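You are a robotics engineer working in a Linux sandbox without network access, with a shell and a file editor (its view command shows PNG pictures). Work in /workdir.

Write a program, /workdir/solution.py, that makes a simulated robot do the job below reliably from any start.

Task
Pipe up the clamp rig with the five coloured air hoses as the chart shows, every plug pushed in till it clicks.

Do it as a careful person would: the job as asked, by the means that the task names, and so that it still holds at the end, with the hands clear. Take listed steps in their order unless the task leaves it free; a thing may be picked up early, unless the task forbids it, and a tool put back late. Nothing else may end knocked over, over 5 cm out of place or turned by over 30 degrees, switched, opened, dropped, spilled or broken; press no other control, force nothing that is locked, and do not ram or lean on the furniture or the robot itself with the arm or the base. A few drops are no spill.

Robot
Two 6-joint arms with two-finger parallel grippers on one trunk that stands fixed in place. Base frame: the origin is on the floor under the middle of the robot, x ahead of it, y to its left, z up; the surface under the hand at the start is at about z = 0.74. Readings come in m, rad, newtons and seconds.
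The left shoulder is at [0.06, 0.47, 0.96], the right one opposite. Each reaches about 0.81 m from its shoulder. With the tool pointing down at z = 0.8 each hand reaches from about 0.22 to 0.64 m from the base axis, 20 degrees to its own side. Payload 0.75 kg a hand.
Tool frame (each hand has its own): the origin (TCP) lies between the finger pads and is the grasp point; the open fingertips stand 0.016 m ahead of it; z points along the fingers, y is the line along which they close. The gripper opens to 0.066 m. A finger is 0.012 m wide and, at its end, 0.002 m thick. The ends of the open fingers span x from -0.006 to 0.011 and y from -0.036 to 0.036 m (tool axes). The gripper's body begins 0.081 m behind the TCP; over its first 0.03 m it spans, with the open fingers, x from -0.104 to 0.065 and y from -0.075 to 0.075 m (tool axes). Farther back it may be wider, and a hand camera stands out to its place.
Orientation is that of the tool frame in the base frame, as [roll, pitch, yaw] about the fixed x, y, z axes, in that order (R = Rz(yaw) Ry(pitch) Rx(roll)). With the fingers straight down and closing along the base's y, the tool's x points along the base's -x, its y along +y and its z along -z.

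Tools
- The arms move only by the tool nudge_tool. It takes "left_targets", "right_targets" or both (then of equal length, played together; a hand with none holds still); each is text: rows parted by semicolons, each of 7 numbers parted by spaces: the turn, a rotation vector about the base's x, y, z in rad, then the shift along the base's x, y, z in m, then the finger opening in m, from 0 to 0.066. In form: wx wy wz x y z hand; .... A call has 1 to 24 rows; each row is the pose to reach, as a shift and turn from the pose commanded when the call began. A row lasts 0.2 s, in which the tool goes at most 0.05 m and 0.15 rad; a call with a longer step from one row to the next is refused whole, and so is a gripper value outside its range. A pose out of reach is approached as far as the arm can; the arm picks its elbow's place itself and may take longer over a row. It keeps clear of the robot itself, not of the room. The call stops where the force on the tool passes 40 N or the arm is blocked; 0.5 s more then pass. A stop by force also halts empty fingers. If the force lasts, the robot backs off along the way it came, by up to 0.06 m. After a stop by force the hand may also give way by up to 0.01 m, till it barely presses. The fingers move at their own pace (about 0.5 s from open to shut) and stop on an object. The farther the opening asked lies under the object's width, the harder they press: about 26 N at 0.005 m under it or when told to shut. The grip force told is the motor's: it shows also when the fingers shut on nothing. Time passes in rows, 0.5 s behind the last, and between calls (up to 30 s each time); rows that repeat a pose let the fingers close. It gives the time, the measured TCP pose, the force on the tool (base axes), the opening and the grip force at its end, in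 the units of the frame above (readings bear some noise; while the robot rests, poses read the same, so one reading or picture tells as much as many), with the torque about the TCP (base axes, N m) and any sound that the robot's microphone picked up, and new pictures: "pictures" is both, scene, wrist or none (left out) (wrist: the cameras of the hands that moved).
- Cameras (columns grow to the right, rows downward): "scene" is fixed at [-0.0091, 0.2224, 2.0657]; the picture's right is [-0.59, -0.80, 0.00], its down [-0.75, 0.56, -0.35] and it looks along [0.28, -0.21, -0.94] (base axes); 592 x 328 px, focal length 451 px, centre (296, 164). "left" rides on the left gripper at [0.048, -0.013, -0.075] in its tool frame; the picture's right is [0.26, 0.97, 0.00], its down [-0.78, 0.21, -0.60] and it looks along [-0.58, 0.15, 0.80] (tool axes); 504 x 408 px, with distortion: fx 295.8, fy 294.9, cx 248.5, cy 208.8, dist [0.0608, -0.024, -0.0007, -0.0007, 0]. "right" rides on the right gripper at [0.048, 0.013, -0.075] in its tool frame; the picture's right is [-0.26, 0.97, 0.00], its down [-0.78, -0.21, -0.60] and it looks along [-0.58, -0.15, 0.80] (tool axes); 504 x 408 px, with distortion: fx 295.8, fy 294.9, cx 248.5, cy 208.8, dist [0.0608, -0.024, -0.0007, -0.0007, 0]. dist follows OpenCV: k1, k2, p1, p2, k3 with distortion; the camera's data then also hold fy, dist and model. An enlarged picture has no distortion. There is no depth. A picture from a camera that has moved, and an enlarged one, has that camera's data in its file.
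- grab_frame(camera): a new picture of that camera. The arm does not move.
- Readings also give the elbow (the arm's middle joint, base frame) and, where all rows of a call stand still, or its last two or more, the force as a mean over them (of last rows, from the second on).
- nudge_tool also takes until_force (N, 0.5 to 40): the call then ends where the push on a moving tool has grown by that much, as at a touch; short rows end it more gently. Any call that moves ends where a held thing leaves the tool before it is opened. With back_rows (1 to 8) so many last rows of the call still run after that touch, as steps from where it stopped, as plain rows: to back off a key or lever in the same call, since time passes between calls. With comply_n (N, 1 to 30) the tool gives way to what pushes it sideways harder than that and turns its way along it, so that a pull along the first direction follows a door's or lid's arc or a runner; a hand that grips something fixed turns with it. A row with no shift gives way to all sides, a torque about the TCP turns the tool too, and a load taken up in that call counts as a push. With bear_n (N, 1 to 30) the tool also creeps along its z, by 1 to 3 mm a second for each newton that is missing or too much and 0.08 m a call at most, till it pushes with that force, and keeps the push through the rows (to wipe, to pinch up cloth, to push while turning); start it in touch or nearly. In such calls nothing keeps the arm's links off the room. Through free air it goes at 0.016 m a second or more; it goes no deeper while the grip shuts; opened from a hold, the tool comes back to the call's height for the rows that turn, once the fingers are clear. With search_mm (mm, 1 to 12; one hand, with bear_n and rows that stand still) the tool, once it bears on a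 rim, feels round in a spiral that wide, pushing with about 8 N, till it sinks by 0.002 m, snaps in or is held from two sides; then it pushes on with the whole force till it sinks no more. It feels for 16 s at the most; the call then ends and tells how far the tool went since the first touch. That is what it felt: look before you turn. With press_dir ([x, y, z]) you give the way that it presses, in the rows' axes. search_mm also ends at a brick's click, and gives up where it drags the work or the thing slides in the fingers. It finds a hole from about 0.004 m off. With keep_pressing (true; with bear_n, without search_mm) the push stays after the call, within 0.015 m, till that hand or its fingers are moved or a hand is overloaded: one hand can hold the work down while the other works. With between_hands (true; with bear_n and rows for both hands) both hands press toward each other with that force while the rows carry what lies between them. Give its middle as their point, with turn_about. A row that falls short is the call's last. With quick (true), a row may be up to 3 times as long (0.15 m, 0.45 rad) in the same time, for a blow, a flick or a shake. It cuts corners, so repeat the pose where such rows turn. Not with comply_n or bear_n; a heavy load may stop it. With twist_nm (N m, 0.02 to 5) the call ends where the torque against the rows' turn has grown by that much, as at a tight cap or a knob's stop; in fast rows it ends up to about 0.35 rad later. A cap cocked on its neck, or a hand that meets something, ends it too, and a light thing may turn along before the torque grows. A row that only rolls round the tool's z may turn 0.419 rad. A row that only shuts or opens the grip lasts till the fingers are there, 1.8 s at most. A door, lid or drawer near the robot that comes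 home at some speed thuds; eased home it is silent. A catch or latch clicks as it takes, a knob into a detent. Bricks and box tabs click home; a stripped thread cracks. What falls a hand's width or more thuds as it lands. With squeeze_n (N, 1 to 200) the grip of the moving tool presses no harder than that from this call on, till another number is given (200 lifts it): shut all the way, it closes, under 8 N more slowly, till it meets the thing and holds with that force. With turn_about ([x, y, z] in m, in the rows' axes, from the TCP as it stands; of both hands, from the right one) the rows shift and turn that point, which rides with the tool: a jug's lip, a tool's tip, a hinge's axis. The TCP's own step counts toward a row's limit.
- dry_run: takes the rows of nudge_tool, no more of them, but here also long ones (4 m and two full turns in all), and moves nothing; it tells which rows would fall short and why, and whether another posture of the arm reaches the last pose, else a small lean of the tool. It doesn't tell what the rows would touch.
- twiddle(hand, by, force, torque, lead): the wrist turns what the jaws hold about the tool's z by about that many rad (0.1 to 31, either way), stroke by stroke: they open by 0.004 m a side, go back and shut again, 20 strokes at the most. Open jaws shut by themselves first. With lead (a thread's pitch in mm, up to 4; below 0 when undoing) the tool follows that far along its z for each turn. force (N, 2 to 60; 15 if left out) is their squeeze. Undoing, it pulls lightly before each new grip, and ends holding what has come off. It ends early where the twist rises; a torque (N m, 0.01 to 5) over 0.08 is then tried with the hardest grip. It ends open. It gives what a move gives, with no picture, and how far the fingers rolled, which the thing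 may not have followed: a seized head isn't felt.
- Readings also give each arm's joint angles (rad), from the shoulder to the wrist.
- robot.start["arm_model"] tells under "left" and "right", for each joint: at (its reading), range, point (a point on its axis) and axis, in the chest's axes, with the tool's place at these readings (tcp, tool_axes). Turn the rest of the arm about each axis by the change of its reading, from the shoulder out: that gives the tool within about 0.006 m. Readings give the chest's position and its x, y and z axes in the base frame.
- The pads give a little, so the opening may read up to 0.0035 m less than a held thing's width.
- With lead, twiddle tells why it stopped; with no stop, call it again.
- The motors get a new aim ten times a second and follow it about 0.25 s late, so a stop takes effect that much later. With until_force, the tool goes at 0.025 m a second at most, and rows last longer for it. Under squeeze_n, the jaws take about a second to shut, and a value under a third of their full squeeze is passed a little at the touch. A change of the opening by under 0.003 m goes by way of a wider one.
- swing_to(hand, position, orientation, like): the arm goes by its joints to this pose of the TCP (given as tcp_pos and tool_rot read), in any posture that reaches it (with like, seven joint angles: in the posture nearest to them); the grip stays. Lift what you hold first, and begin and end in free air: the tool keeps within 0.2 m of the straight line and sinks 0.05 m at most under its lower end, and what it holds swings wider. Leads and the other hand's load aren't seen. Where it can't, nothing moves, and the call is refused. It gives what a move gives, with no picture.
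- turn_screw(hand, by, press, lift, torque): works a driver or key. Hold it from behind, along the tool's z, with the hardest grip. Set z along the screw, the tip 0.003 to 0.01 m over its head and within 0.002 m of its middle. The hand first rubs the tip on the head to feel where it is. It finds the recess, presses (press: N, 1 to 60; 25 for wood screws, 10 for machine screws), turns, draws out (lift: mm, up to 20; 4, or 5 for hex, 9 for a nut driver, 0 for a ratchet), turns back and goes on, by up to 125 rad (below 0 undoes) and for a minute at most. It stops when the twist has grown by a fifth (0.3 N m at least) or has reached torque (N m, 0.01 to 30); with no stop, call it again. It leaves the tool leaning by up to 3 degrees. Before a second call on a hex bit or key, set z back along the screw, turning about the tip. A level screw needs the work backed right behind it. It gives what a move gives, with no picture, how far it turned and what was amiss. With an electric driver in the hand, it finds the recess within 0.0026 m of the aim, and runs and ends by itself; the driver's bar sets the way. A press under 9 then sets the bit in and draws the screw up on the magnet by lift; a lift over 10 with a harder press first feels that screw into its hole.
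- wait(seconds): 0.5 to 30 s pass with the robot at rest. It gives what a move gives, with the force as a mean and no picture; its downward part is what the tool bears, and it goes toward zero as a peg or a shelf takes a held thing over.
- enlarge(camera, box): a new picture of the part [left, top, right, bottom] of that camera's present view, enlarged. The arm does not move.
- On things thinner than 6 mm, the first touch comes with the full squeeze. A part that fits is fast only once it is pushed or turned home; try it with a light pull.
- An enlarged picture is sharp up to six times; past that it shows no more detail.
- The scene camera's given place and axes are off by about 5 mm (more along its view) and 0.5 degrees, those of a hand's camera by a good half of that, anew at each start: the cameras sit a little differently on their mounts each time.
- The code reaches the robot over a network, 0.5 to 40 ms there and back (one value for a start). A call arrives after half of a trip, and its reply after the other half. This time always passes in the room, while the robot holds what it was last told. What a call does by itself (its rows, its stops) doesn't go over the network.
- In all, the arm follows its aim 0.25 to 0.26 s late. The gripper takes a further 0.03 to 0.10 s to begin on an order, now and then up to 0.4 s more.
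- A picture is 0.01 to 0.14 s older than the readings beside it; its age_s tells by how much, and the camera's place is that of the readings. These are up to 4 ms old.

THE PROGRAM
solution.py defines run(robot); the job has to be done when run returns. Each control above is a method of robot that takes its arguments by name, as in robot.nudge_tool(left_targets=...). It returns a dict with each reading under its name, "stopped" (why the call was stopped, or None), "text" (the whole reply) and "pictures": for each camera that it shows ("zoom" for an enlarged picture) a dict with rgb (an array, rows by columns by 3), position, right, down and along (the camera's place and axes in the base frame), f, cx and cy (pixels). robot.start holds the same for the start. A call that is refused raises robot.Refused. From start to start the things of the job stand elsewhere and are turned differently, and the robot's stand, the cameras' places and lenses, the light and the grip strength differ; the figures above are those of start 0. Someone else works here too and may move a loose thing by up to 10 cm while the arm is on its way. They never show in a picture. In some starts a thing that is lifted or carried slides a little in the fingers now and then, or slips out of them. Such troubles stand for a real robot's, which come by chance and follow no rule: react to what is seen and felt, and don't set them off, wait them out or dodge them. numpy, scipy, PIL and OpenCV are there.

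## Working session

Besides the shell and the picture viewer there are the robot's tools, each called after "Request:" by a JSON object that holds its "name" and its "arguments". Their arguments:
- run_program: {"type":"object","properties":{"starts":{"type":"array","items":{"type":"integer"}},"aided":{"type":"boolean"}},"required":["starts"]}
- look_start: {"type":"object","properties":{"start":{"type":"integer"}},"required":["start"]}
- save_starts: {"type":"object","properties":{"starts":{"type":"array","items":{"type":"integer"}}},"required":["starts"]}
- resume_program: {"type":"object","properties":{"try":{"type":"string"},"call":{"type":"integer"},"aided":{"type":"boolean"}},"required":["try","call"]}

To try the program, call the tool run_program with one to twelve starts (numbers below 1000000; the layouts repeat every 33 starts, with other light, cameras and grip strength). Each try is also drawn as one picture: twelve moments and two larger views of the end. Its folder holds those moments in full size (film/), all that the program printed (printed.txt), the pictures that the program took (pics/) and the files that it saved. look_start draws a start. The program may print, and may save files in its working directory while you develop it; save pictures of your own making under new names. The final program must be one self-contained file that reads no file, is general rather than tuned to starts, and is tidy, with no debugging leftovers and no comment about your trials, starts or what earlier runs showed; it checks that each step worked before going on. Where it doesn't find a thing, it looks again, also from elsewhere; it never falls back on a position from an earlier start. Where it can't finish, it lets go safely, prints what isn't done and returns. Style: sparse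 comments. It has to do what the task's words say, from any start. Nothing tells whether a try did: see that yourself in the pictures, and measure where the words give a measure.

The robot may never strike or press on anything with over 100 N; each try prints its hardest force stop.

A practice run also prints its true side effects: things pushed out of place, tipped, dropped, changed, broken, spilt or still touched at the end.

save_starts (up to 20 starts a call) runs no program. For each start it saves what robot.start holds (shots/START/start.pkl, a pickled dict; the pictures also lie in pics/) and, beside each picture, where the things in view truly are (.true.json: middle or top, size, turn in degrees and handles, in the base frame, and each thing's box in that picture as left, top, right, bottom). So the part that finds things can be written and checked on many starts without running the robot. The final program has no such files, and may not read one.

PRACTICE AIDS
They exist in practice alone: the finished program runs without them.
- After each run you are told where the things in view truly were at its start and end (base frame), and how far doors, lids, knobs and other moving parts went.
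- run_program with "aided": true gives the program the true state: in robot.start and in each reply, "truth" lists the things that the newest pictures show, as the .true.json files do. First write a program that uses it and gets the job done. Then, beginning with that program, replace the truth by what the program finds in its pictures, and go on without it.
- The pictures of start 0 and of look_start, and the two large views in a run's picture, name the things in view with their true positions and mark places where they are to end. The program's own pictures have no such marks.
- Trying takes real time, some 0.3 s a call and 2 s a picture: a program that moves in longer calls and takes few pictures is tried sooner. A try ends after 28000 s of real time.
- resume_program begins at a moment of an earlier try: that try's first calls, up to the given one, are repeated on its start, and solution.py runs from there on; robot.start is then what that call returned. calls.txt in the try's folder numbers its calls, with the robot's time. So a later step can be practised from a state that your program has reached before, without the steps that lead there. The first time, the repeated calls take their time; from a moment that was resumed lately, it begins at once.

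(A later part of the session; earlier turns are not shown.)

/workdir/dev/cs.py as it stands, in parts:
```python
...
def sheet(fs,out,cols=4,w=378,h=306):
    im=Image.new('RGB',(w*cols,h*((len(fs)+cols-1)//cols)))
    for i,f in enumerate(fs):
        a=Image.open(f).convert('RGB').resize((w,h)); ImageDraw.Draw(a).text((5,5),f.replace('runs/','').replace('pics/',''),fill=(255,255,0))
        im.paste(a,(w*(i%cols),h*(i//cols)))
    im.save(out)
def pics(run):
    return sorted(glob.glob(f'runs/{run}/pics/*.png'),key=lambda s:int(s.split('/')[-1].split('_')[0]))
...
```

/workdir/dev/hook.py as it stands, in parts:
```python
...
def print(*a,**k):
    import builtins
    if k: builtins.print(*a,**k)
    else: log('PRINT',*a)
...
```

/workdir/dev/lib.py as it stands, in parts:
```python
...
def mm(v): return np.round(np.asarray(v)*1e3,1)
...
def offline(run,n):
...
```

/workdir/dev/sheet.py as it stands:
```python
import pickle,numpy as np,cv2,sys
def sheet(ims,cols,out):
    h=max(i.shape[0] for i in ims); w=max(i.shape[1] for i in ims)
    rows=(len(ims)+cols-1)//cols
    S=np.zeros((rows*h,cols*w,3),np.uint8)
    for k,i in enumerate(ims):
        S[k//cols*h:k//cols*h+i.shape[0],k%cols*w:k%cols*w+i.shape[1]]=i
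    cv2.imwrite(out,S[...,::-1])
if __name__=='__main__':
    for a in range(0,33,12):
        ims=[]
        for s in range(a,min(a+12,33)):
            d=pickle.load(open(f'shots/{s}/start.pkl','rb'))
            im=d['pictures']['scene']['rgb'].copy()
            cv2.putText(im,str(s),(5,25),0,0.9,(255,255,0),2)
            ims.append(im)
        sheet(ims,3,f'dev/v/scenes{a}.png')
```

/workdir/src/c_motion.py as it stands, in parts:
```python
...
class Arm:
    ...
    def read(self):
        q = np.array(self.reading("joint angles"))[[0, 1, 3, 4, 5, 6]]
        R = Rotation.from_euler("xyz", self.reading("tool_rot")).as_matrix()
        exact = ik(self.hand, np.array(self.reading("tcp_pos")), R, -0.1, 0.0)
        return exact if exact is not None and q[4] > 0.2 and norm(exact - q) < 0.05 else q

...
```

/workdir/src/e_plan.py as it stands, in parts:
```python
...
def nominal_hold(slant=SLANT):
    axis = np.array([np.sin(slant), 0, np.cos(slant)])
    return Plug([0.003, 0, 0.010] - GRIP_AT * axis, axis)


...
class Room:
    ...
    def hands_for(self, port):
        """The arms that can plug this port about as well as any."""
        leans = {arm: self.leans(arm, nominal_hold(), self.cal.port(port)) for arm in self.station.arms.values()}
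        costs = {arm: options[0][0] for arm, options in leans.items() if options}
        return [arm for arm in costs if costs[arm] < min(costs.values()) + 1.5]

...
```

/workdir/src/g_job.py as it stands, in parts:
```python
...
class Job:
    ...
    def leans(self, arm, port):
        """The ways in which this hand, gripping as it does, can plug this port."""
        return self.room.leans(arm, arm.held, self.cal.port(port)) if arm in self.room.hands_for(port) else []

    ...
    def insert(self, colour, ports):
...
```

```bash
cd /workdir; ls -d runs/056*; for d in runs/056*; do echo "== $d"; grep -E " take |SLID|SLANT|PRINT|share|DONE|FAILED|ENOUGH|PUT" $d/log.txt | cut -c1-200 | head -16; done
```

```text
runs/056_start122
runs/056_start125
runs/056_start158
runs/056_start356
runs/056_start452
runs/056_start455
runs/056_start462
runs/056_start464
runs/056_start472
runs/056_start485
runs/056_start488
== runs/056_start122
[50]  take right side [ 0.07 -0.17  0.98] 63.0
[59]  SLIDE [ 384.8 -232.6  757.1] [-0. -1.  0.]
[62]  SLID [ 384.6 -352.7  778.1] [10.2, 2.7, -4.0]
[81]  take left side [-0.88  0.46 -0.08] 50.0
[91]  share [('right', 'P', np.float64(-132.0)), ('left', 'S', np.float64(118.3))]
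[91] PRINT red hose: the plug in the right hand has no free way to its port
[95]  PUT right tcp [ 267.1  -30.2 1140.3] [([0.203, 0.019, 0.875], 18), ([0.183, -0.028, 0.991], 25)]
[112]  take right side [-0.32 -0.95 -0.02] 50.0
[122]  share [('right', 'P', np.float64(-122.0)), ('left', 'S', np.float64(168.3))]
[148]  share [('left', 'S', np.float64(168.3))]
[178] PRINT red hose: the plug in the left hand didn't click into port S
[183]  PUT left tcp [500.5 104.6 868.7] [([0.568, 0.012, 0.801], 3), ([0.568, 0.094, 0.814], 3)]
[183]  take left side [-0.47  0.88  0.  ] 50.0
[204] DONE red
== runs/056_start125
[50]  take right side [-0.05 -0.02  1.  ] 63.0
[59]  SLIDE [ 290.8 -194.4  755.3] [-0. -1.  0.]
[62]  SLID [ 292.2 -314.2  776.9] [6.3, 4.4, -5.5]
[72]  take left side [-0.    0.99 -0.17] 50.0
[82] PRINT red hose: the plug in the right hand can't be brought to its port
[87]  PUT right tcp [ 245.8 -148.2 1190.5] [([0.314, -0.057, 0.951], 11), ([0.291, -0.076, 0.876], 21)]
[96]  take right side [-0.44 -0.81  0.39] 50.0
[107]  share [('right', 'P', np.float64(-158.5)), ('left', 'S', np.float64(165.5))]
[129]  share [('left', 'S', np.float64(165.5))]
[158] PRINT red hose: the plug in the left hand didn't click into port S
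[163]  PUT left tcp [449.1 113.3 880.7] [([0.517, 0.096, 0.813], 3), ([0.518, 0.011, 0.801], 1)]
[163]  take left side [-0.43  0.9   0.  ] 50.0
[181] DONE red
== runs/056_start158
[50]  take right side [-0.07 -0.02  1.  ] 63.0
[58]  SLIDE [ 291.8 -196.3  755.8] [-0. -1.  0.]
[61]  SLID [ 291.4 -316.5  778.6] [6.2, 4.5, -6.2]
[71]  take left side [-0.    0.99 -0.16] 50.0
[81] PRINT red hose: the plug in the right hand can't be brought to its port
[86]  PUT right tcp [ 242.4 -148.  1186.9] [([0.306, -0.054, 0.956], 10), ([0.275, -0.066, 0.883], 20)]
[95]  take right side [-0.41 -0.87  0.28] 50.0
[105]  share [('right', 'P', np.float64(-108.6)), ('left', 'S', np.float64(115.6))]
[130]  share [('left', 'S', np.float64(115.6))]
[155] DONE red
== runs/056_start356
[50]  take right side [-0.05 -0.02  1.  ] 63.0
[52]   SLANT changed 63.0 72.2
[58]  SLIDE [ 291.9 -195.1  760.8] [-0. -1.  0.]
[61]  SLID [ 293.3 -314.6  782.9] [7.2, 4.3, -5.9]
[71]  take left side [-0.    0.99 -0.13] 50.0
[73]   SLANT changed 50.0 52.9
[81]  share [('right', 'P', np.float64(-128.6)), ('left', 'S', np.float64(120.4))]
[81] PRINT red hose: the plug in the right hand has no free way to its port
[86]  PUT right tcp [ 243.4 -148.4 1190.9] [([0.315, -0.055, 0.95], 10), ([0.283, -0.065, 0.872], 21)]
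[94]  take right side [-0.46 -0.88  0.07] 50.0
[104]  share [('right', 'P', np.float64(-158.6)), ('left', 'S', np.float64(155.4))]
[126]  share [('left', 'S', np.float64(155.4))]
[152] DONE red
== runs/056_start452
[50]  take right side [-0.09 -0.06  0.99] 63.0
[59] PRINT red hose: the plug in the right hand is not held
[66]  PUT right tcp [ 339.8 -227.9  844.6] [([0.25, -0.265, 0.497], 22), ([0.346, -0.204, 0.748], 90)]
[91]  take right side [ 0.18 -0.07  0.98] 50.0
[111]  take left side [-0.32  0.94 -0.13] 50.0
[121]  share [('right', 'P', np.float64(-157.1)), ('left', 'S', np.float64(123.4))]
[141]  share [('left', 'S', np.float64(123.4))]
[168] DONE red
== runs/056_start455
[50]  take right side [-0.1  -0.03  0.99] 63.0
[59]  SLIDE [ 291.5 -196.3  755.3] [-0. -1.  0.]
[62]  SLID [ 293.2 -316.9  777.4] [6.6, 4.6, -6.5]
[72]  take left side [-0.    0.99 -0.16] 50.0
[82]  share [('left', 'S', np.float64(115.5)), ('right', 'P', np.float64(-143.2))]
[117]  PUT right tcp [291.2  44.9 820.7] [([0.518, 0.095, 0.81], 2), ([0.473, 0.091, 0.772], 16)]
[136]  take left side [-0.98  0.18 -0.03] 44.0
[153]  share [('left', 'P', np.float64(149.8))]
[177] DONE red
== runs/056_start462
[50]  take right side [-0.12 -0.05  0.99] 56.0
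[68]  take left side [-0.49  0.85  0.22] 50.0
[78] PRINT red hose: the plug in the right hand can't be brought to its port
[82]  PUT right tcp [ 241.7 -152.5 1151.3] [([0.219, -0.081, 0.87], 4), ([0.252, 0.006, 0.969], 16)]
[90]  take right side [-0.49 -0.86  0.12] 50.0
[100]  share [('right', 'P', np.float64(-153.2)), ('left', 'S', np.float64(111.9))]
[127]  share [('left', 'S', np.float64(111.9))]
[153] DONE red
== runs/056_start464
[50]  take right side [-0.17  0.09  0.98] 56.0
[52]   SLANT changed 56.0 61.7
[59]  SLIDE [ 348.7 -253.6  757.4] [-0.02 -1.    0.  ]
[62]  SLID [ 347.1 -373.3  780.6] [7.5, 4.7, -4.1]
[72]  take left side [-0.42  0.9  -0.1 ] 50.0
[82] PRINT red hose: the plug in the right hand can't be brought to its port
[87]  PUT right tcp [ 245.6 -148.5 1191.7] [([0.225, 0.052, 0.831], 20), ([0.324, -0.003, 0.925], 32)]
[135] PRINT red hose: the plug in the left hand hangs its hose so that the far plug can't be gripped
[141]  PUT left tcp [367.7 161.5 829.4] [([0.435, 0.149, 0.774], 16), ([0.413, 0.166, 0.758], 34)]
[188] PRINT red hose: no loose red plug was found that can be gripped
[233] PRINT red hose: no loose red plug was found that can be gripped
[233] ENOUGH
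== runs/056_start472
[48]  take right side [ 0.04 -0.18  0.98] 56.0
[50]   SLANT changed 56.0 61.7
[57]  SLIDE [ 343.7 -218.5  758.3] [ 0.01 -1.    0.  ]
[60]  SLID [ 343.4 -340.1  778.6] [7.0, 3.2, -5.7]
[94]  take left side [-0.63  0.6   0.5 ] 50.0
[96] PRINT red hose: the red plug is no longer where it was
[121]  take left side [-0.58  0.75  0.33] 50.0
[132] PRINT red hose: the plug in the right hand can't be brought to its port
[137]  PUT right tcp [ 251.8 -278.2 1223.4] [([0.178, -0.175, 0.738], 106), ([0.147, -0.105, 0.924], 75)]
[150]  take right side [-0.73 -0.59  0.34] 56.0
[167] PRINT red hose: the plug in the right hand is not held
[172]  PUT right tcp [158.   91.2 925.1] [([0.245, 0.096, 0.924], 100), ([0.229, 0.157, 1.139], 57)]
[184]  take right side [-0.7  -0.52  0.49] 56.0
[199] PRINT red hose: the plug in the right hand is not held
[199] ENOUGH
== runs/056_start485
[50]  take right side [ 0.09 -0.15  0.98] 63.0
[58]  SLIDE [ 386.2 -231.3  757.6] [-0.01 -1.    0.  ]
[61]  SLID [ 384.9 -351.6  778.9] [9.4, 4.7, -4.4]
[80]  take left side [-0.9   0.44 -0.08] 50.0
[96]  share [('left', 'P', np.float64(157.7)), ('right', 'S', np.float64(-143.2))]
[96] PRINT red hose: the plug in the right hand has no free way to its port
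[100]  PUT right tcp [ 269.7  -31.2 1137.4] [([0.208, 0.034, 0.907], 23), ([0.185, -0.036, 0.995], 28)]
[116]  take right side [ 0.   -0.94 -0.35] 50.0
[126]  share [('right', 'P', np.float64(-117.1)), ('left', 'S', np.float64(118.3))]
[151]  share [('left', 'S', np.float64(118.3))]
[175] DONE red
== runs/056_start488
[50]  take right side [-0.11 -0.04  0.99] 63.0
[59]  SLIDE [ 289.3 -195.5  758.3] [-0. -1.  0.]
[62]  SLID [ 292.1 -315.5  781.2] [6.4, 5.1, -5.5]
[72]  take left side [-0.    0.99 -0.14] 50.0
[74]   SLANT changed 50.0 55.7
[82]  share [('left', 'P', np.float64(119.7)), ('right', 'S', np.float64(-143.2))]
[119]  PUT right tcp [285.4 -40.6 822.1] [([0.518, 0.011, 0.8], 2), ([0.369, 0.03, 0.767], 51)]
[128]  take left side [-0.91  0.19  0.37] 63.0
[130] PRINT red hose: the red plug is no longer where it was
[195] PRINT red hose: no loose red plug was found that can be gripped
[256] PRINT red hose: no loose red plug was found that can be gripped
[317] PRINT red hose: no loose red plug was found that can be gripped
[317] ENOUGH
```

```bash
cd /workdir; cat dev/mk.sh dev/m3.py; cat dev/hook.py; grep -n "def trace_hose" -A42 src/d_plugs.py
```

```text
cd /workdir; cat src/*.py dev/hook.py dev/${1:-m1}.py > solution.py; python3 -m py_compile solution.py && python3 -c "import solution" && echo ok
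class Enough(Exception): pass
def count(j,t):
    if j.setbacks>3: raise Enough()
wrap(Job,'recover',before=count)
def run(robot):
    tap=Tap(robot)
    try:
        job=Job(tap); calibrate(job.station); chart=job.read_chart()
        for c in ('red',):
            job.pipe(c,chart[c]); log('DONE' if all(p in job.room.seated for p in chart[c]) else 'FAILED',c)
    except Enough: log('ENOUGH')
    except Exception: log(traceback.format_exc())
    tap.grab_frame(camera='scene'); log('END',NOW['t'])


import pickle, time, traceback, functools
np.set_printoptions(precision=4,suppress=True,linewidth=220)
LOG=[]; NOW={}
def log(*a):
    with open('log.txt','a') as f: print(f'[{len(LOG)-1}]',*a,file=f)
class Tap:
    def __init__(s,robot):
        s._r=robot; s.start=robot.start; s.Refused=robot.Refused; s.f=open('log.pkl','wb'); s.keep('start',{},robot.start)
    def keep(s,name,k,r):
        LOG.append(name); pickle.dump((name,k,r),s.f); s.f.flush()
        if r.get('pictures'): NOW['truth']=r.get('truth',[])
        if 't' in r: NOW['t']=r['t']
    def __getattr__(s,name):
        def call(**k):
            try: r=getattr(s._r,name)(**k)
            except s.Refused as e: log('REFUSED',name,e); raise
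            s.keep(name,k,r)
            extra=[l for l in r['text'].split('\n') if not l.startswith(('left','right','chest','t:','taken','stops so far','head pan')) and 'f, cx and cy' not in l]
            if r.get('stopped') or extra: log('   reply',name,r.get('stopped'),str(extra)[:300])
            return r
        return call
def mm(v): return np.round(np.asarray(v)*1e3,1)
def dg(v): return np.round(np.degrees(v),1)
def vs_truth(p,col):
    T=[t for t in NOW.get('truth',[]) if t['name']==col+' hose plug']
    s=f"{mm(p.centre)} tilt {dg(np.arccos(-p.axis[2])):.0f} az {dg(np.arctan2(p.axis[1],p.axis[0])):.0f} s={p.score:.2f}"
    if T:
        t=min(T,key=lambda t:norm(p.centre-t['centre'])); s+=f" err {mm(p.centre-t['centre'])} ttilt {t['tilt']}"
    return s
def wrap(owner,name,after=None,before=None):
    f=owner[name] if isinstance(owner,dict) else getattr(owner,name)
    def g(*a,**k):
        if before: before(*a,**k)
        r=f(*a,**k)
        if after: after(r,*a,**k)
        return r
    if isinstance(owner,dict): owner[name]=g
    else: setattr(owner,name,g)
def snap(job,what):
    c=job.cal; n=len(LOG)-1
    log('==',what,'t',NOW.get('t'),'cpu',round(time.process_time()))
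    pickle.dump(dict(rig=c.rig,error=c.error,mount=c.mount,gain=job.station.gain,seated=job.room.seated,chart=getattr(job.room.chart,"__dict__",None),
        arms={h:(a.command,a.sag,a.opening,a.held and (a.held.centre,a.held.axis)) for h,a in job.arms.items()}),open(f'state{n}.pkl','wb'))
    pickle.dump((c.rig,c.error,c.mount,job.station.gain),open('cal.pkl','wb'))
def restore(job,path):
    S=pickle.load(open(path,'rb')); c=job.cal; c.rig,c.error,c.mount,job.station.gain,job.room.seated=S['rig'],S['error'],S['mount'],S['gain'],S['seated']
    if S.get('chart'): job.room.chart=Chart.__new__(Chart); job.room.chart.__dict__=S['chart']
    for h,a in job.arms.items():
        a.command,a.sag,a.opening,held=S['arms'][h]; a.held=held and Plug(*held); a.lens.mount=c.mount[h]
def held_s(a): return f"tip {mm(a.held.at(TIP))} slant {dg(np.arctan2(a.held.axis[0],a.held.axis[2]))} y {dg(a.held.axis[1])} s={a.held.score:.2f} w={mm(a.width)}"
wrap(globals(),'find_plugs',lambda r,views,col,*a,**k: r and log('  find',col,len(views),*['| '+vs_truth(p,col) for p in r[:3]]))
gauge0=gauge_socket
wrap(globals(),'gauge_socket',lambda r,v,g: log('  socket',None if r is None else mm(r-g)))
wrap(Job,'refind',lambda r,j,v,col,p: log('  refind',vs_truth(r,col),'moved',mm(r.centre-p.centre)))
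wrap(Job,'gauge_held',lambda r,j,a,col,*x: log('  held',a.hand,held_s(a),'|',vs_truth(a.held.placed(*a.pose()),col)))
wrap(Job,'take',lambda r,j,a,*x: log('  took',held_s(a),'F',a.reading('finger_force')),lambda j,a,col,p,side,slant,*x: log(' take',a.hand,'side',np.round(side,2),dg(slant)))
wrap(Job,'share',lambda r,*a: log(' share',[(x.hand,p,dg(l)) for x,p,l in r]))
for n in ('fetch','hand_over','insert','pass_on'): wrap(Job,n,before=functools.partial(lambda n,j,*a: snap(j,(n,[x for x in a if not isinstance(x,Arm)])),n))
def n0(*a): NOW.update(n=len(LOG))
for n in ('enter','push','pull'): wrap(Stroke,n,functools.partial(lambda n,r,s: log(' ',n,'->',r,s.port,mm(s.arm.tip-s.socket),s.arm.reading('force'),len(LOG)-NOW['n']),n),n0)
wrap(Stroke,'step',lambda r,s,d,f: log('     tip',mm(s.arm.tip-s.socket),'F',s.arm.reading('force'),f))
wrap(Stroke,'run_up',lambda r,s,h: log('     tip run',mm(s.arm.tip-s.socket),mm(h),'lag',mm(s.lag).round()))
wrap(Room,'standing_places',lambda r,room,a,t: log('  standing',len(r),r and mm(a.held.placed(*a.pose_at(r[0])).at(TIP))))
wrap(Job,'better_hang',lambda r,j,h,p,ho,po,pl,c: log('  better_hang cost',round(c,2),r and (np.round(r[0],2),mm(r[1]))))
wrap(Job,'find_hanging',lambda r,j,a,col,g: r and (log('  hanging',vs_truth(r[0],col)),pickle.dump((r[0].centre,r[0].axis,r[1]),open(f'hang{len(LOG)-1}.pkl','wb'))))
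wrap(Job,'take',before=lambda j,*a: log('  cost',NOW.pop('cost',None)))
wrap(Job,'hanging_grasp',lambda r,*a: NOW.update(cost=round(r[0],2)))
wrap(Arm,'close_in',lambda r,a,p,R: log('  close_in',mm((a.pose()[0]-p)@R),a.way))
wrap(Job,'put_down',before=lambda j,a: log(' put_down',a.hand,mm(a.width)))
wrap(Job,'recover',before=lambda j,t: snap(j,('recover',str(t))))
def print(*a,**k):
    import builtins
    if k: builtins.print(*a,**k)
    else: log('PRINT',*a)
wrap(Job,'viewpoints',lambda r,j,a,s,l: log('  viewpoints',len(r),mm(r[0]@rot_z(l))))
wrap(Job,'draw_out',lambda r,j,a,*x: log('  drawn',mm(a.width),mm(a.tip)),lambda j,a,col,p,st,side,slant: log(' DRAW',a.hand,'up',mm(norm(p.centre-st.centre)),'side',np.round(side,2),dg(slant)))
wrap(Job,'look_round',lambda r,j: log(' ROUND',len(r),[(t['centre'],t['tilt']) for t in NOW['truth'] if t['name']==j.room.hose+' hose plug']))
def _pd(r,j,a):
    j.station.act('grab_frame',camera=a.hand); j.station.act('grab_frame',camera='scene')
    log(' PUT',a.hand,'tcp',mm(a.pose()[0]),[(t['centre'],t['tilt']) for t in NOW['truth'] if t['name']==j.room.hose+' hose plug'])
wrap(Job,'put_down',_pd)
wrap(Job,'slide_out',lambda r,j,a,w: (j.station.act('grab_frame',camera='scene'),log(' SLID',mm(a.pose()[0]),a.reading('force'))),lambda j,a,w: log(' SLIDE',mm(a.pose()[0]),np.round(w,2)))
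wrap(Room,'clear_grasp',lambda r,room,a,p,side,sl,d: abs(angle_between(r[1][:,2],p.axis)-sl)>0.01 and log('  SLANT changed',dg(sl),dg(angle_between(r[1][:,2],p.axis))))
324:def trace_hose(views, colour, plug, count=11, step=0.015):
325-    """Points along the hose that leaves a plug, as two pictures show it."""
326-    bends = np.mgrid[-3:4, -3:4].reshape(2, -1).T * 0.13
327-    paths, ways, scores = plug.at(BOOT)[None, None], -plug.axis[None], np.zeros(1)
328-    for _ in range(count):
329-        across = unit(np.cross(ways, views[0].eye - plug.centre))
330-        ways = unit(ways[:, None] + bends @ np.stack([across, np.cross(ways, across)], 1)).reshape(-1, 3)
331-        paths = np.repeat(paths, len(bends), axis=0)
332-        scores = (scores[:, None] - 1.5 * (bends ** 2).sum(1)).ravel()
333-        points = paths[:, -1] + np.array([0.33, 0.67, 1])[:, None, None] * step * ways
334-        for view in views:
335-            aside = 2.2 * HOSE_R * unit(np.cross(ways, points - view.eye))
336-            middle, left, right = (sample(tones_of(view), view.project(points + k * aside)) for k in (0, -1, 1))
337-            ridge = np.sqrt(np.maximum(((middle - left) * (middle - right)).sum(-1), 0))
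338-            scores += (np.tanh(3 * ridge) * (0.3 + 0.7 * paint(middle, colour))).mean(0)
339-        best = np.argsort(-scores)[:60]
340-        paths, ways, scores = np.concatenate([paths[best], points[-1, best, None]], 1), ways[best], scores[best]
341-    return paths[0]
```

```bash
cd /workdir; for r in 039 04[0-9] 05[0-3]; do cat runs/${r}_start*/printed.txt 2>/dev/null; done | sed -E 's/^(red|blue|yellow|green|white) hose: //; s/(red|blue|yellow|green|white)/X/g; s/port [A-Z0-9]$/port N/' | sort | uniq -c | sort -rn | head -30; grep -lE "no free way|can't be brought" runs/0{39,4?,5[0-3]}_start*/printed.txt | while read f; do echo $f; grep -E "no free way|can't be brought" $f; done; for d in runs/056*; do echo "== $d"; grep -E "held right" $d/log.txt | cut -c1-100 | head -3; done
```

```text
     57 no loose X plug was found that can be gripped
     52 All five hoses have clicked in at both ends.
     16 something is in the way to the X plug
     10 the plug in the right hand is not held
      9 the X plug is no longer where it was
      7 the X hose wasn't caught
      6 the plug in the right hand can't be brought to its port
      6 the plug in the left hand hangs by its hose and has to be set down
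      6 the plug in the left hand didn't click into port N
      5 the plug in the right hand has to be laid down better
      5 a move was stopped: stopped in row 1 (right hand): the held thing left the tool; the commanded pose is now the measuX one
      4 there is no free way for the arm
      4 the plug in the left hand is not held
      4 a move was stopped: stopped in row 1 (left hand): the held thing left the tool; the commanded pose is now the measuX one
      3 chest position: [-0.0001, 0.0001, 0.96]
      3 chest axes: [[1.0, 0.0, 0.0], [0.0, 1.0, 0.0], [0.0, 0.0, 1.0]]
      3 a move was stopped: stopped in row 8 (right hand): the held thing left the tool; the commanded pose is now the measuX one
      2 the right arm can't reach that far
      2 the plug in the left hand has to be laid down better
      2 the plug in the left hand hangs its hose so that the far plug can't be gripped
      2 right_width: 0.066
      2 right_joint angles: [0.269, -0.401, 0.0, 1.953, 0.024, 1.546, 0.276]
      2 right_ft_torque: [0.0, 0.17, 0.03]
      2 right_finger_force: 0.1
      2 right_elbow: [-0.0014, -0.486, 1.2581]
      2 right joints allow a turn about the tool's z of: [1.745, -4.189]
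      2 left_width: 0.0
      2 left_finger_force: 15.4
      2 left_finger_force: 0.0
      2 left_elbow: [0.3038, 0.3613, 1.1106]
runs/039_start356/printed.txt
red hose: the plug in the right hand can't be brought to its port
runs/046_start429/printed.txt
red hose: the plug in the right hand can't be brought to its port
runs/047_start439/printed.txt
red hose: there is no free way for the arm
red hose: there is no free way for the arm
red hose: there is no free way for the arm
red hose: there is no free way for the arm
runs/048_start452/printed.txt
red hose: the plug in the right hand can't be brought to its port
runs/048_start455/printed.txt
red hose: the plug in the right hand can't be brought to its port
runs/053_start462/printed.txt
red hose: the plug in the right hand can't be brought to its port
runs/053_start485/printed.txt
red hose: the plug in the right hand can't be brought to its port
== runs/056_start122
[64]   held right tip [37.8  0.6 22.6] slant 69.2 y 0.5 s=0.74 w=13.3 | [ 364.3 -363.9  778. ] tilt 
[68]   held right tip [37.2  0.5 23.6] slant 68.1 y 0.2 s=0.70 w=13.2 | [ 223.5 -151.7 1126.1] tilt 
[76]   held right tip [37.2  0.1 23.5] slant 68.5 y -0.3 s=0.71 w=13.2 | [ 269.8   -9.7 1126.4] tilt
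== runs/056_start125
[64]   held right tip [31.5  0.4 20.1] slant 68.2 y 0.6 s=0.76 w=13.2 | [ 277.7 -315.5  778.2] tilt 
[68]   held right tip [31.4  0.2 20.1] slant 68.4 y 0.3 s=0.72 w=13.2 | [ 230.  -150.2 1127.9] tilt 
[107]   held right tip [28.1  0.1 26.3] slant 49.4 y -0.2 s=0.77 w=13.3 | [257.7 -12.1 958.2] tilt 2
== runs/056_start158
[63]   held right tip [31.2 -0.3 21. ] slant 68.2 y -0.8 s=0.73 w=13.4 | [ 275.2 -320.9  776.8] tilt
[67]   held right tip [31.1 -0.2 21. ] slant 68.3 y -0.5 s=0.71 w=13.4 | [ 229.3 -150.5 1130.3] tilt
[105]   held right tip [27.6  0.9 24.7] slant 48.8 y 1.7 s=0.71 w=13.4 | [263.7  -9.1 978.3] tilt 27
== runs/056_start356
[63]   held right tip [26.  -1.2 29.4] slant 58.8 y -2.6 s=0.64 w=13.6 | [ 277.1 -318.4  778.5] tilt
[67]   held right tip [27.8 -0.1 26.2] slant 67.2 y -0.4 s=0.65 w=13.2 | [ 233.2 -150.1 1123.4] tilt
[104]   held right tip [26.6  0.2 25.5] slant 48.0 y -0.6 s=0.69 w=13.6 | [ 245.1   -3.5 1017.2] til
== runs/056_start452
[102]   held right tip [25.8  0.1 30.7] slant 51.5 y 0.0 s=0.77 w=13.1 | [ 344.7 -208.8  778.3] tilt
[107]   held right tip [24.8  0.1 31.7] slant 48.8 y -0.6 s=0.64 w=13.7 | [ 235.3 -149.4 1121.1] til
[124]   held right tip [26.1  0.3 30.3] slant 52.4 y -0.3 s=0.66 w=13.7 | [568.    7.5 834.7] tilt 4
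== runs/056_start455
[64]   held right tip [31.8  0.  19. ] slant 70.5 y -0.2 s=0.71 w=13.6 | [ 280.2 -319.3  778. ] tilt
[68]   held right tip [32.  -0.1 18.1] slant 72.5 y -0.6 s=0.66 w=13.6 | [ 229.5 -147.  1129.9] tilt
[111]   held right tip [31.9 -0.1 17.9] slant 73.3 y -0.3 s=0.72 w=13.6 | [514.5   4.4 859.8] tilt 2
== runs/056_start462
[60]   held right tip [28.8  0.1 27.5] slant 59.9 y 0.1 s=0.76 w=13.4 | [ 452.3 -316.5  774.1] tilt 
[64]   held right tip [28.8  0.  27.5] slant 60.2 y 0.1 s=0.73 w=13.3 | [ 229.  -151.5 1131.3] tilt 
[100]   held right tip [27.2  0.  26.6] slant 48.9 y -0.1 s=0.74 w=13.2 | [240.4 -41.7 984.2] tilt 1
== runs/056_start464
[64]   held right tip [40.5  1.2 27.9] slant 66.8 y 1.2 s=0.72 w=13.2 | [ 322.2 -388.1  778.8] tilt 
[68]   held right tip [39.8  0.9 28.9] slant 65.6 y 0.9 s=0.76 w=13.3 | [ 220.9 -149.3 1122.4] tilt 
== runs/056_start472
[62]   held right tip [40.2 -0.9 21.7] slant 73.7 y -2.0 s=0.67 w=13.6 | [ 320.7 -352.2  781.8] tilt
[66]   held right tip [39.  -1.  23.9] slant 71.3 y -2.0 s=0.70 w=13.6 | [ 220.1 -150.4 1127.2] tilt
[82]   held right tip [39.1 -0.8 23.7] slant 71.8 y -1.5 s=0.76 w=13.6 | [ 297.6  -46.7 1122.9] tilt
== runs/056_start485
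[63]   held right tip [36.4  1.1 26.1] slant 65.4 y 1.1 s=0.74 w=13.1 | [ 363.  -362.3  778.3] tilt 
[67]   held right tip [36.1  0.9 26.6] slant 64.7 y 0.8 s=0.75 w=13.1 | [ 223.5 -149.2 1123.4] tilt 
[75]   held right tip [35.9  0.5 26.7] slant 64.8 y 0.2 s=0.77 w=13.1 | [ 270.9  -12.6 1122.9] tilt 
== runs/056_start488
[64]   held right tip [30.   0.3 21.1] slant 74.7 y 1.2 s=0.63 w=13.4 | [ 280.7 -318.4  776.3] tilt 
[68]   held right tip [29.9  0.5 21. ] slant 72.0 y 0.5 s=0.59 w=13.4 | [ 231.  -148.8 1126.5] tilt 
[113]   held right tip [29.7  0.1 20.8] slant 72.9 y -0.2 s=0.63 w=13.3 | [466.7 -52.2 872.6] tilt 2
```

```bash
cd /workdir; cat dev/t94.py; echo ----; cat dev/t93.py | head -50; ls runs/056_start462 | head -40
```

```text
exec(open('/workdir/dev/lib.py').read())
F=sorted(pickle.load(open('/workdir/dev/found0.pkl','rb'))+pickle.load(open('/workdir/dev/found1.pkl','rb')),key=lambda f:f[:2])
CH={'red':['S','P'],'blue':['1','B'],'yellow':['2','A'],'green':['3','C'],'white':['4','D']}
for run,n,col,c,ax,hose in F[int(sys.argv[1])::2]:
    job=offline(run,n); room=job.room; room.hose=col; job.ports=CH[col]; plug=Plug(c,ax); a=room.anchor; toward=unit((a-c)*[1,1,0])
    print(run,col,mm(c-a).round(),'gap',mm(room.gap((c[None],0))),'takers',[x.hand for x in job.takers],'hose',mm(hose[[1,3,5,8,11]]-c).round().astype(int).tolist())
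    for arm in job.arms.values():
        o=job.other(arm); parked=body(o,o.solve(*park_pose(o.hand)))
        def best(pl,sl,h):
            G=[g for g in room.grasps(arm,pl,sl,parked,h) if g[1]@toward<0.3]
            if not G: return '-'
            g=min(G,key=lambda g:g[0]); return f"{g[0]:.1f}@{dg(np.arctan2(g[1][1],g[1][0])):.0f}/{dg(g[2]):.0f}"
        s=f"   {arm.hand:5s} direct {best(plug,(44,50,56,63,80),hose)} stub"
        for k in (1,2,3,4):
            axis=unit(hose[k-1]-hose[k+1]); s+=' '+best(Plug(hose[k]-GRIP_AT*axis,axis),(50,63,80),hose)
        print(s)
----
exec(open('/workdir/dev/lib.py').read())
D=pickle.load(open('/workdir/dev/drops.pkl','rb')); half=int(sys.argv[1]); out=[]
for run,n,col,S,vs,truth in D[half::2]:
    job=offline(run,n); job.room.hose=col; cal=job.cal
    V=[View(cal,h,pic,q,w,S['gain'][h]) for h,t,pic,q,w in vs]
    a=job.room.anchor; T=max(truth,key=lambda t:norm(t[0]-a+0.03*UP)); t0=time.time()
    P=job.loose(find_plugs(V,col,(a-0.2)*[1,1,0]+[0,0,TABLE],a+[0.2,0.2,0.02],keep=6))
    print(run,col,*[f"{p.score:.2f} {mm(p.centre-T[0]).round()};" for p in P[:3]],round(time.time()-t0))
    if P: out.append((run,n,col,P[0].centre,P[0].axis,trace_hose(V,col,P[0])))
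pickle.dump(out,open(f'/workdir/dev/found{half}.pkl','wb'))
cal.pkl
calls.txt
film
film.png
hang68.pkl
hang90.pkl
log.pkl
log.txt
pics
printed.txt
solution.py
state100.pkl
state127.pkl
state34.pkl
state61.pkl
state78.pkl
state83.pkl
```

```bash
cd /workdir; cat dev/lib.py | head -50; cat > dev/t95.py <<'E'
exec(open('/workdir/dev/lib.py').read())
for run in ('056_start462','056_start464','056_start485','056_start488'):
    job=offline(run,34); room=job.room
    print(run, mm(job.cal.port('2')))
    for port in 'SP1B2A3C4D':
        s=port+' '
        for arm in job.arms.values():
            s+=f" | {arm.hand} {'*' if arm in room.hands_for(port) else ' '}"
            for sl in (44,50,56,60,63,68,74):
                L=room.leans(arm,nominal_hold(np.radians(sl)),job.cal.port(port)); s+=f" {len(L):2d}"+(f"/{L[0][0]:.1f}" if L else '    ')
        print(s)
E
python3 dev/t95.py
```

```text
import pickle,glob,sys,time,os
for f in sorted(glob.glob('/workdir/src/*.py')): exec(compile(open(f).read(),f,'exec'))
exec(open('/workdir/dev/sheet.py').read().split("if __name__")[0])
np.set_printoptions(precision=4,suppress=True,linewidth=200)
def u8(a): return np.clip(a,0,255).astype(np.uint8)
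def jq(r,h): return np.array(r[h+'_joint angles'])[[0,1,3,4,5,6]]
def load(run):
    f=open(rundir(run)+'/log.pkl','rb'); L=[]
    while True:
        try: L.append(pickle.load(f))
        except EOFError: return L
def mm(v): return np.round(np.asarray(v)*1e3,1)
def dg(v): return np.round(np.degrees(v),1)
def views(run,calfile='cal.pkl'):
    L=load(run); d=rundir(run)
    cal=Calibration(); cal.rig,cal.error,cal.mount,gain=pickle.load(open(calfile if '/' in calfile else d+'/'+calfile,'rb'))[:4]
    V={}; st=None
    for i,(n,k,r) in enumerate(L):
        if 'left_tcp_pos' in r: st=r
        for c,pic in r.get('pictures',{}).items():
            h=k.get('camera') if c=='zoom' else c
            if h in HANDS: V[i]=View(cal,h,pic,jq(st,h),st[h+'_width'],gain[h]); V[i].truth=r.get('truth')
    return L,cal,V
def draw(v,plugs,size=None,scale=1):
    im=u8(v.rgb).copy()
    im=cv2.resize(im,None,fx=scale,fy=scale,interpolation=cv2.INTER_CUBIC)
    for p in plugs:
        P=v.project(edge_points(v,p.centre[None],p.axis[None])[0][0])
        for s in P: cv2.polylines(im,[np.round(((s+.5)*scale-.5)*16).astype(np.int32)],False,(255,0,255),1,cv2.LINE_AA,4)
    if size:
        c=(v.project(plugs[0].at(-.005))*scale).astype(int); im=np.pad(im,((size,size),(size,size),(0,0)))
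        c=np.clip(c,0,v.size*scale).astype(int); im=im[c[1]+size//2:c[1]+size//2+size,c[0]+size//2:c[0]+size//2+size].copy()
    return im
class Fake:
    class Refused(Exception): pass
    def __init__(s,st): s.start=st
def offline(run,n):
    L=load(run); d=rundir(run)
    st=dict([r for _,_,r in L[:n+1] if 'left_tcp_pos' in r][-1]); st['pictures']=L[0][2]['pictures']
    job=Job(Fake(st)); S=pickle.load(open(f'{d}/state{n}.pkl','rb')); c=job.cal
    c.rig,c.error,c.mount,job.station.gain,job.room.seated=S['rig'],S['error'],S['mount'],S['gain'],S['seated']
    if S.get('chart') and 'pose' in S['chart']: job.room.chart=Chart.__new__(Chart); job.room.chart.__dict__=S['chart']
    for h,a in job.arms.items():
        a.command,a.sag,a.opening,held=S['arms'][h]; a.held=held and Plug(*held); a.lens.mount=c.mount[h]
    return job
def rundir(run):
    return f'/workdir/runs/{run}' if os.path.isdir(f'/workdir/runs/{run}') else sorted(glob.glob(f'/workdir/runs/{run}*'))[-1]
056_start462 [526.1 -71.9 792. ]
S  | left * 28/0.2 28/0.1 28/0.1 31/0.1 29/0.1 24/0.1 15/0.1 | right *  0      7/0.6  9/0.7  8/0.9  8/1.5  3/1.8  0    
P  | left * 22/0.1 20/0.1 10/0.9  0      0      1/1.9  0     | right * 19/0.1 20/0.1 18/0.9  0      1/2.2  1/2.1  0    
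1  | left * 19/0.1 15/0.1 16/0.9  0      1/2.2  1/1.8  0     | right * 25/0.1 22/0.1 22/0.2  6/0.6  6/1.0  0      0    
B  | left * 28/0.2 28/0.1 26/0.1 26/0.1 16/0.1 14/0.1 13/0.1 | right * 30/0.1 30/0.1 32/0.1 15/0.1 15/0.1 13/0.1 12/0.1
2  | left * 11/0.3 13/0.5 10/0.8  4/1.3  4/1.3  0      0     | right * 30/0.1 26/0.1 26/0.6  5/0.9  4/0.8  0      0    
A  | left * 28/0.2 28/0.1 29/0.1 28/0.1 27/0.1 26/0.1 22/0.1 | right * 27/0.1 24/0.1 24/0.1 25/0.1 15/0.1 12/0.1 11/0.1
3  | left    0      0      5/2.1  1/3.3  0      0      0     | right * 30/0.1 30/0.1 32/0.1 15/0.1 14/0.1 16/0.1 13/0.3
C  | left * 21/0.1 16/0.1 16/0.1  8/0.1  9/0.1  9/0.1  8/0.1 | right * 30/0.1 32/0.1 31/0.1 28/0.1 19/0.1 16/0.2 14/0.2
4  | left    0      0      0      0      0      0      0     | right * 30/0.1 30/0.1 31/0.1 19/0.1 19/0.1 16/0.1 14/0.1
D  | left * 11/0.4 13/0.5  8/0.6  9/0.6  4/0.6  5/0.5  6/0.5 | right * 30/0.1 31/0.1 30/0.1 29/0.1 28/0.1 27/0.2 25/0.2
056_start464 [516.3 -88.5 792. ]
S  | left * 30/0.1 30/0.1 27/0.1 28/0.1 28/0.1 20/0.1 13/0.1 | right *  7/0.5 11/0.5  8/0.6  8/0.8  8/1.3  1/1.6  0    
P  | left * 24/0.1 22/0.1 10/0.9  0      1/2.3  1/2.0  0     | right * 23/0.1 18/0.1 18/0.9  0      0      1/2.4  0    
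1  | left * 18/0.1 16/0.1 16/0.9  1/1.5  1/1.5  1/1.2  0     | right * 22/0.1 22/0.2 22/0.5  4/0.9  5/0.9  0      0    
B  | left * 29/0.1 28/0.1 28/0.1 26/0.1 17/0.1 13/0.1 12/0.1 | right * 26/0.2 28/0.2 30/0.1 16/0.1 15/0.1 14/0.1 13/0.1
2  | left *  9/0.5 12/0.5 10/0.9  4/1.4  4/1.3  0      0     | right * 28/0.2 27/0.2 26/0.7  6/1.2  6/1.3  0      0    
A  | left * 28/0.1 30/0.1 29/0.1 27/0.1 27/0.1 27/0.1 20/0.1 | right * 24/0.2 24/0.2 24/0.1 24/0.1 17/0.1 13/0.1 12/0.1
3  | left    0      0      0      1/2.6  0      0      0     | right * 26/0.2 28/0.2 30/0.1 16/0.1 14/0.1 14/0.2 11/0.3
C  | left * 19/0.1 18/0.1 18/0.1  9/0.1  9/0.1  9/0.1  8/0.1 | right * 28/0.2 28/0.1 30/0.1 28/0.1 20/0.1 15/0.2 14/0.2
4  | left    0      0      0      0      0      0      0     | right * 26/0.2 28/0.1 32/0.1 18/0.1 19/0.1 16/0.1 13/0.2
D  | left *  9/0.5 11/0.5 10/0.5 10/0.5  5/0.5  5/0.4  5/0.6 | right * 28/0.2 30/0.1 30/0.1 28/0.1 28/0.2 26/0.2 24/0.2
056_start485 [569.9 -91.  792. ]
S  | left * 27/0.1 24/0.1 24/0.1 22/0.1 24/0.1 22/0.1 13/0.1 | right    0      0      3/1.6  2/2.2  2/3.3  0      0    
P  | left * 17/0.0 17/0.1  9/0.9  1/2.5  0      1/1.7  0     | right * 15/0.0 16/0.1 12/1.0  0      0      1/2.3  0    
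1  | left *  9/0.5 11/0.4 10/1.2  2/1.7  2/2.0  1/2.2  0     | right * 21/0.1 19/0.1 18/0.5  4/0.8  4/1.1  0      0    
B  | left * 27/0.1 24/0.1 23/0.1 24/0.1 15/0.1 14/0.1 11/0.1 | right * 26/0.1 26/0.1 28/0.1 15/0.1 14/0.1 14/0.1 12/0.1
2  | left    0      0      0      2/3.5  0      0      0     | right * 24/0.1 22/0.1 21/0.9  4/1.6  4/1.5  0      0    
A  | left * 30/0.1 30/0.1 27/0.1 28/0.1 27/0.1 27/0.1 20/0.1 | right * 24/0.1 20/0.1 20/0.1 22/0.1 16/0.1 11/0.1 11/0.1
3  | left    0      0      0      0      0      0      0     | right * 26/0.1 26/0.1 26/0.1 13/0.1 13/0.1 12/0.1 11/0.2
C  | left * 13/0.2 15/0.2 12/0.3  6/0.2  6/0.3  7/0.2  7/0.2 | right * 28/0.2 28/0.1 31/0.1 30/0.1 21/0.1 17/0.1 16/0.2
4  | left    0      0      0      0      0      0      0     | right * 28/0.1 28/0.1 30/0.1 19/0.1 17/0.1 15/0.1 12/0.1
D  | left    0      0      3/1.6  2/1.9  1/2.2  1/2.0  2/1.5 | right * 28/0.1 30/0.1 31/0.1 30/0.1 29/0.1 28/0.1 27/0.2
056_start488 [516.1 -87.5 792. ]
S  | left * 26/0.1 25/0.1 25/0.1 25/0.1 24/0.1 19/0.1  9/0.1 | right *  9/0.5 11/0.5 10/0.5  8/0.7  8/1.4  2/1.6  0    
P  | left * 25/0.1 20/0.1 10/0.9  0      0      1/1.8  0     | right * 23/0.1 18/0.1 18/0.9  0      0      1/2.1  0    
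1  | left * 19/0.1 16/0.1 15/0.9  1/2.0  1/2.0  1/1.6  0     | right * 25/0.1 22/0.1 22/0.6  4/0.7  5/1.0  0      0    
B  | left * 27/0.1 27/0.1 28/0.1 26/0.1 15/0.1 15/0.1 13/0.1 | right * 28/0.2 28/0.1 30/0.1 17/0.1 16/0.1 15/0.1 13/0.1
2  | left * 10/0.4 13/0.4 10/0.7  4/1.1  4/1.2  0      0     | right * 28/0.1 27/0.1 28/0.6  6/1.1  6/1.1  0      0    
A  | left * 28/0.1 28/0.1 28/0.1 28/0.1 28/0.1 26/0.1 21/0.1 | right * 25/0.1 24/0.1 24/0.1 26/0.1 17/0.1 13/0.1 13/0.1
3  | left    0      0      0      0      1/3.3  1/3.5  0     | right * 28/0.2 28/0.1 30/0.1 16/0.1 16/0.1 16/0.1 14/0.3
C  | left * 20/0.1 18/0.1 18/0.1  9/0.1  9/0.1  8/0.1  8/0.1 | right * 28/0.2 30/0.1 30/0.1 28/0.1 19/0.1 16/0.2 14/0.2
4  | left    0      0      0      0      0      0      0     | right * 28/0.2 28/0.1 32/0.1 18/0.1 18/0.1 16/0.1 14/0.2
D  | left *  9/0.5 11/0.5 10/0.5 10/0.5  5/0.5  5/0.6  5/0.6 | right * 28/0.1 30/0.1 30/0.1 28/0.1 28/0.2 26/0.2 24/0.2
```

```bash
cd /workdir; grep -l "laid down better" runs/0{39,4?,5[0-3]}_start*/printed.txt; sed -n 1,200p runs/056_start488/log.txt | grep -nE "find|take|cost" | head -12 | cut -c1-260; ls runs/056_start488/pics | sed -n 14,34p; cat dev/cs.py
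```

```text
runs/039_start353/printed.txt
runs/046_start432/printed.txt
runs/046_start456/printed.txt
runs/047_start447/printed.txt
runs/048_start451/printed.txt
runs/053_start464/printed.txt
runs/053_start488/printed.txt
2:[46]   find red 1 | [434.3  45.4 731.8] tilt 70 az -84 s=0.36 err [155.3 246.4 -15.2] ttilt 90 | [401.6 111.5 798.3] tilt 103 az 38 s=0.28 err [122.6 312.5  51.3] ttilt 90 | [426.2  74.5 758. ] tilt 91 az 19 s=0.26 err [147.2 275.5  11. ] ttilt 90
3:[46]   find red 1 | [ 290.7 -248.   753.5] tilt 84 az -162 s=0.63 err [-2.3 -8.   5.5] ttilt 90 | [ 304.  -225.9  733.4] tilt 79 az 28 s=0.33 err [ 11.   14.1 -14.6] ttilt 90 | [ 314.6 -273.   777.4] tilt 98 az -60 s=0.18 err [ 21.6 -33.   29.4] ttilt 90
4:[46]   find red 1 | [ 276.1 -202.4  754.2] tilt 98 az -159 s=0.63 err [-2.9 -1.4  7.2] ttilt 90 | [ 290.7 -242.5  748.2] tilt 87 az -156 s=0.53 err [-2.3 -2.5  0.2] ttilt 90 | [ 292.1 -191.6  739.8] tilt 86 az 36 s=0.38 err [13.1  9.4 -7.2] ttilt 90
5:[46]   find red 1 | [426.  125.9 729. ] tilt 55 az 76 s=0.31 err [147.  326.9 -18. ] ttilt 90 | [395.   79.9 803.3] tilt 132 az 7 s=0.31 err [116.  280.9  56.3] ttilt 90
6:[50]   find red 2 | [ 275.7 -201.1  747.8] tilt 85 az -162 s=0.59 err [-3.3 -0.1  0.8] ttilt 90 | [ 291.1 -242.6  749.6] tilt 86 az -155 s=0.28 err [-1.9 -2.6  1.6] ttilt 90
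7:[50]   cost None
8:[50]  take right side [-0.11 -0.04  0.99] 63.0
9:[52]   refind [ 277.  -201.4  746.2] tilt 78 az -160 s=0.58 err [-2.  -0.4 -0.8] ttilt 90 moved [ 1.1 -0.2 -1.7]
10:[54]   refind [ 275.4 -201.9  749. ] tilt 90 az -160 s=0.62 err [-3.6 -0.9  2. ] ttilt 90 moved [-1.6 -0.4  2.9]
18:[72]   find red 2 | [ 310.4 -217.3  877.5] tilt 8 az -100 s=0.57 err [ -2.6 -10.3  -1.5] ttilt 10
19:[72]   find red 2 | [ 310.4 -217.3  877.5] tilt 8 az -100 s=0.57 err [ -2.6 -10.3  -1.5] ttilt 10
21:[72]   cost 0.27
017_left.png
019_left.json
019_left.png
023_right.json
023_right.png
026_right.json
026_right.png
028_right.json
028_right.png
031_right.json
031_right.png
033_right.json
033_right.png
035_right.json
035_right.png
039_right.json
039_right.png
042_right.json
042_right.png
044_left.json
044_left.png
import sys,glob
from PIL import Image, ImageDraw
def sheet(fs,out,cols=4,w=378,h=306):
    im=Image.new('RGB',(w*cols,h*((len(fs)+cols-1)//cols)))
    for i,f in enumerate(fs):
        a=Image.open(f).convert('RGB').resize((w,h)); ImageDraw.Draw(a).text((5,5),f.replace('runs/','').replace('pics/',''),fill=(255,255,0))
        im.paste(a,(w*(i%cols),h*(i//cols)))
    im.save(out)
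def pics(run):
    return sorted(glob.glob(f'runs/{run}/pics/*.png'),key=lambda s:int(s.split('/')[-1].split('_')[0]))
if __name__=='__main__':
    run,lo,hi=sys.argv[1],int(sys.argv[2]),int(sys.argv[3])
    sheet([f for f in pics(run) if lo<=int(f.split('/')[-1].split('_')[0])<=hi],'dev/cs.png')
```

```bash
cd /workdir; for r in 039_start353 046_start432 046_start456 053_start464; do echo $r; head -5 runs/$r/printed.txt; done; python3 - <<'E'
import sys; sys.path.insert(0,'dev')
from cs import sheet,pics
P=pics('056_start488'); n=lambda f:int(f.split('/')[-1].split('_')[0])
fs=[f for f in P if 46<=n(f)<=72]; print(fs)
sheet(fs[:9],'dev/cs.png',3,504,408)
E
```

```text
039_start353
red hose: the plug in the right hand is not held
red hose: a move was stopped: stopped in row 1 (right hand): the held thing left the tool; the commanded pose is now the measured one
red hose: the plug in the right hand has to be laid down better
All five hoses have clicked in at both ends.
046_start432
green hose: the plug in the left hand hangs its hose so that the far plug can't be gripped
green hose: the right arm can't reach that far
white hose: the plug in the left hand has to be laid down better
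white hose: the plug in the left hand is not held
white hose: a move was stopped: stopped in row 4 (left hand): the held thing left the tool; the commanded pose is now the measured one
046_start456
white hose: the plug in the right hand has to be laid down better
All five hoses have clicked in at both ends.
053_start464
red hose: the plug in the right hand is not held
red hose: the plug in the right hand has to be laid down better
All five hoses have clicked in at both ends.
['runs/056_start488/pics/047_left.png', 'runs/056_start488/pics/051_right.png', 'runs/056_start488/pics/053_right.png', 'runs/056_start488/pics/055_right.png', 'runs/056_start488/pics/060_right.png', 'runs/056_start488/pics/062_right.png', 'runs/056_start488/pics/065_right.png', 'runs/056_start488/pics/067_zoom.png']
```

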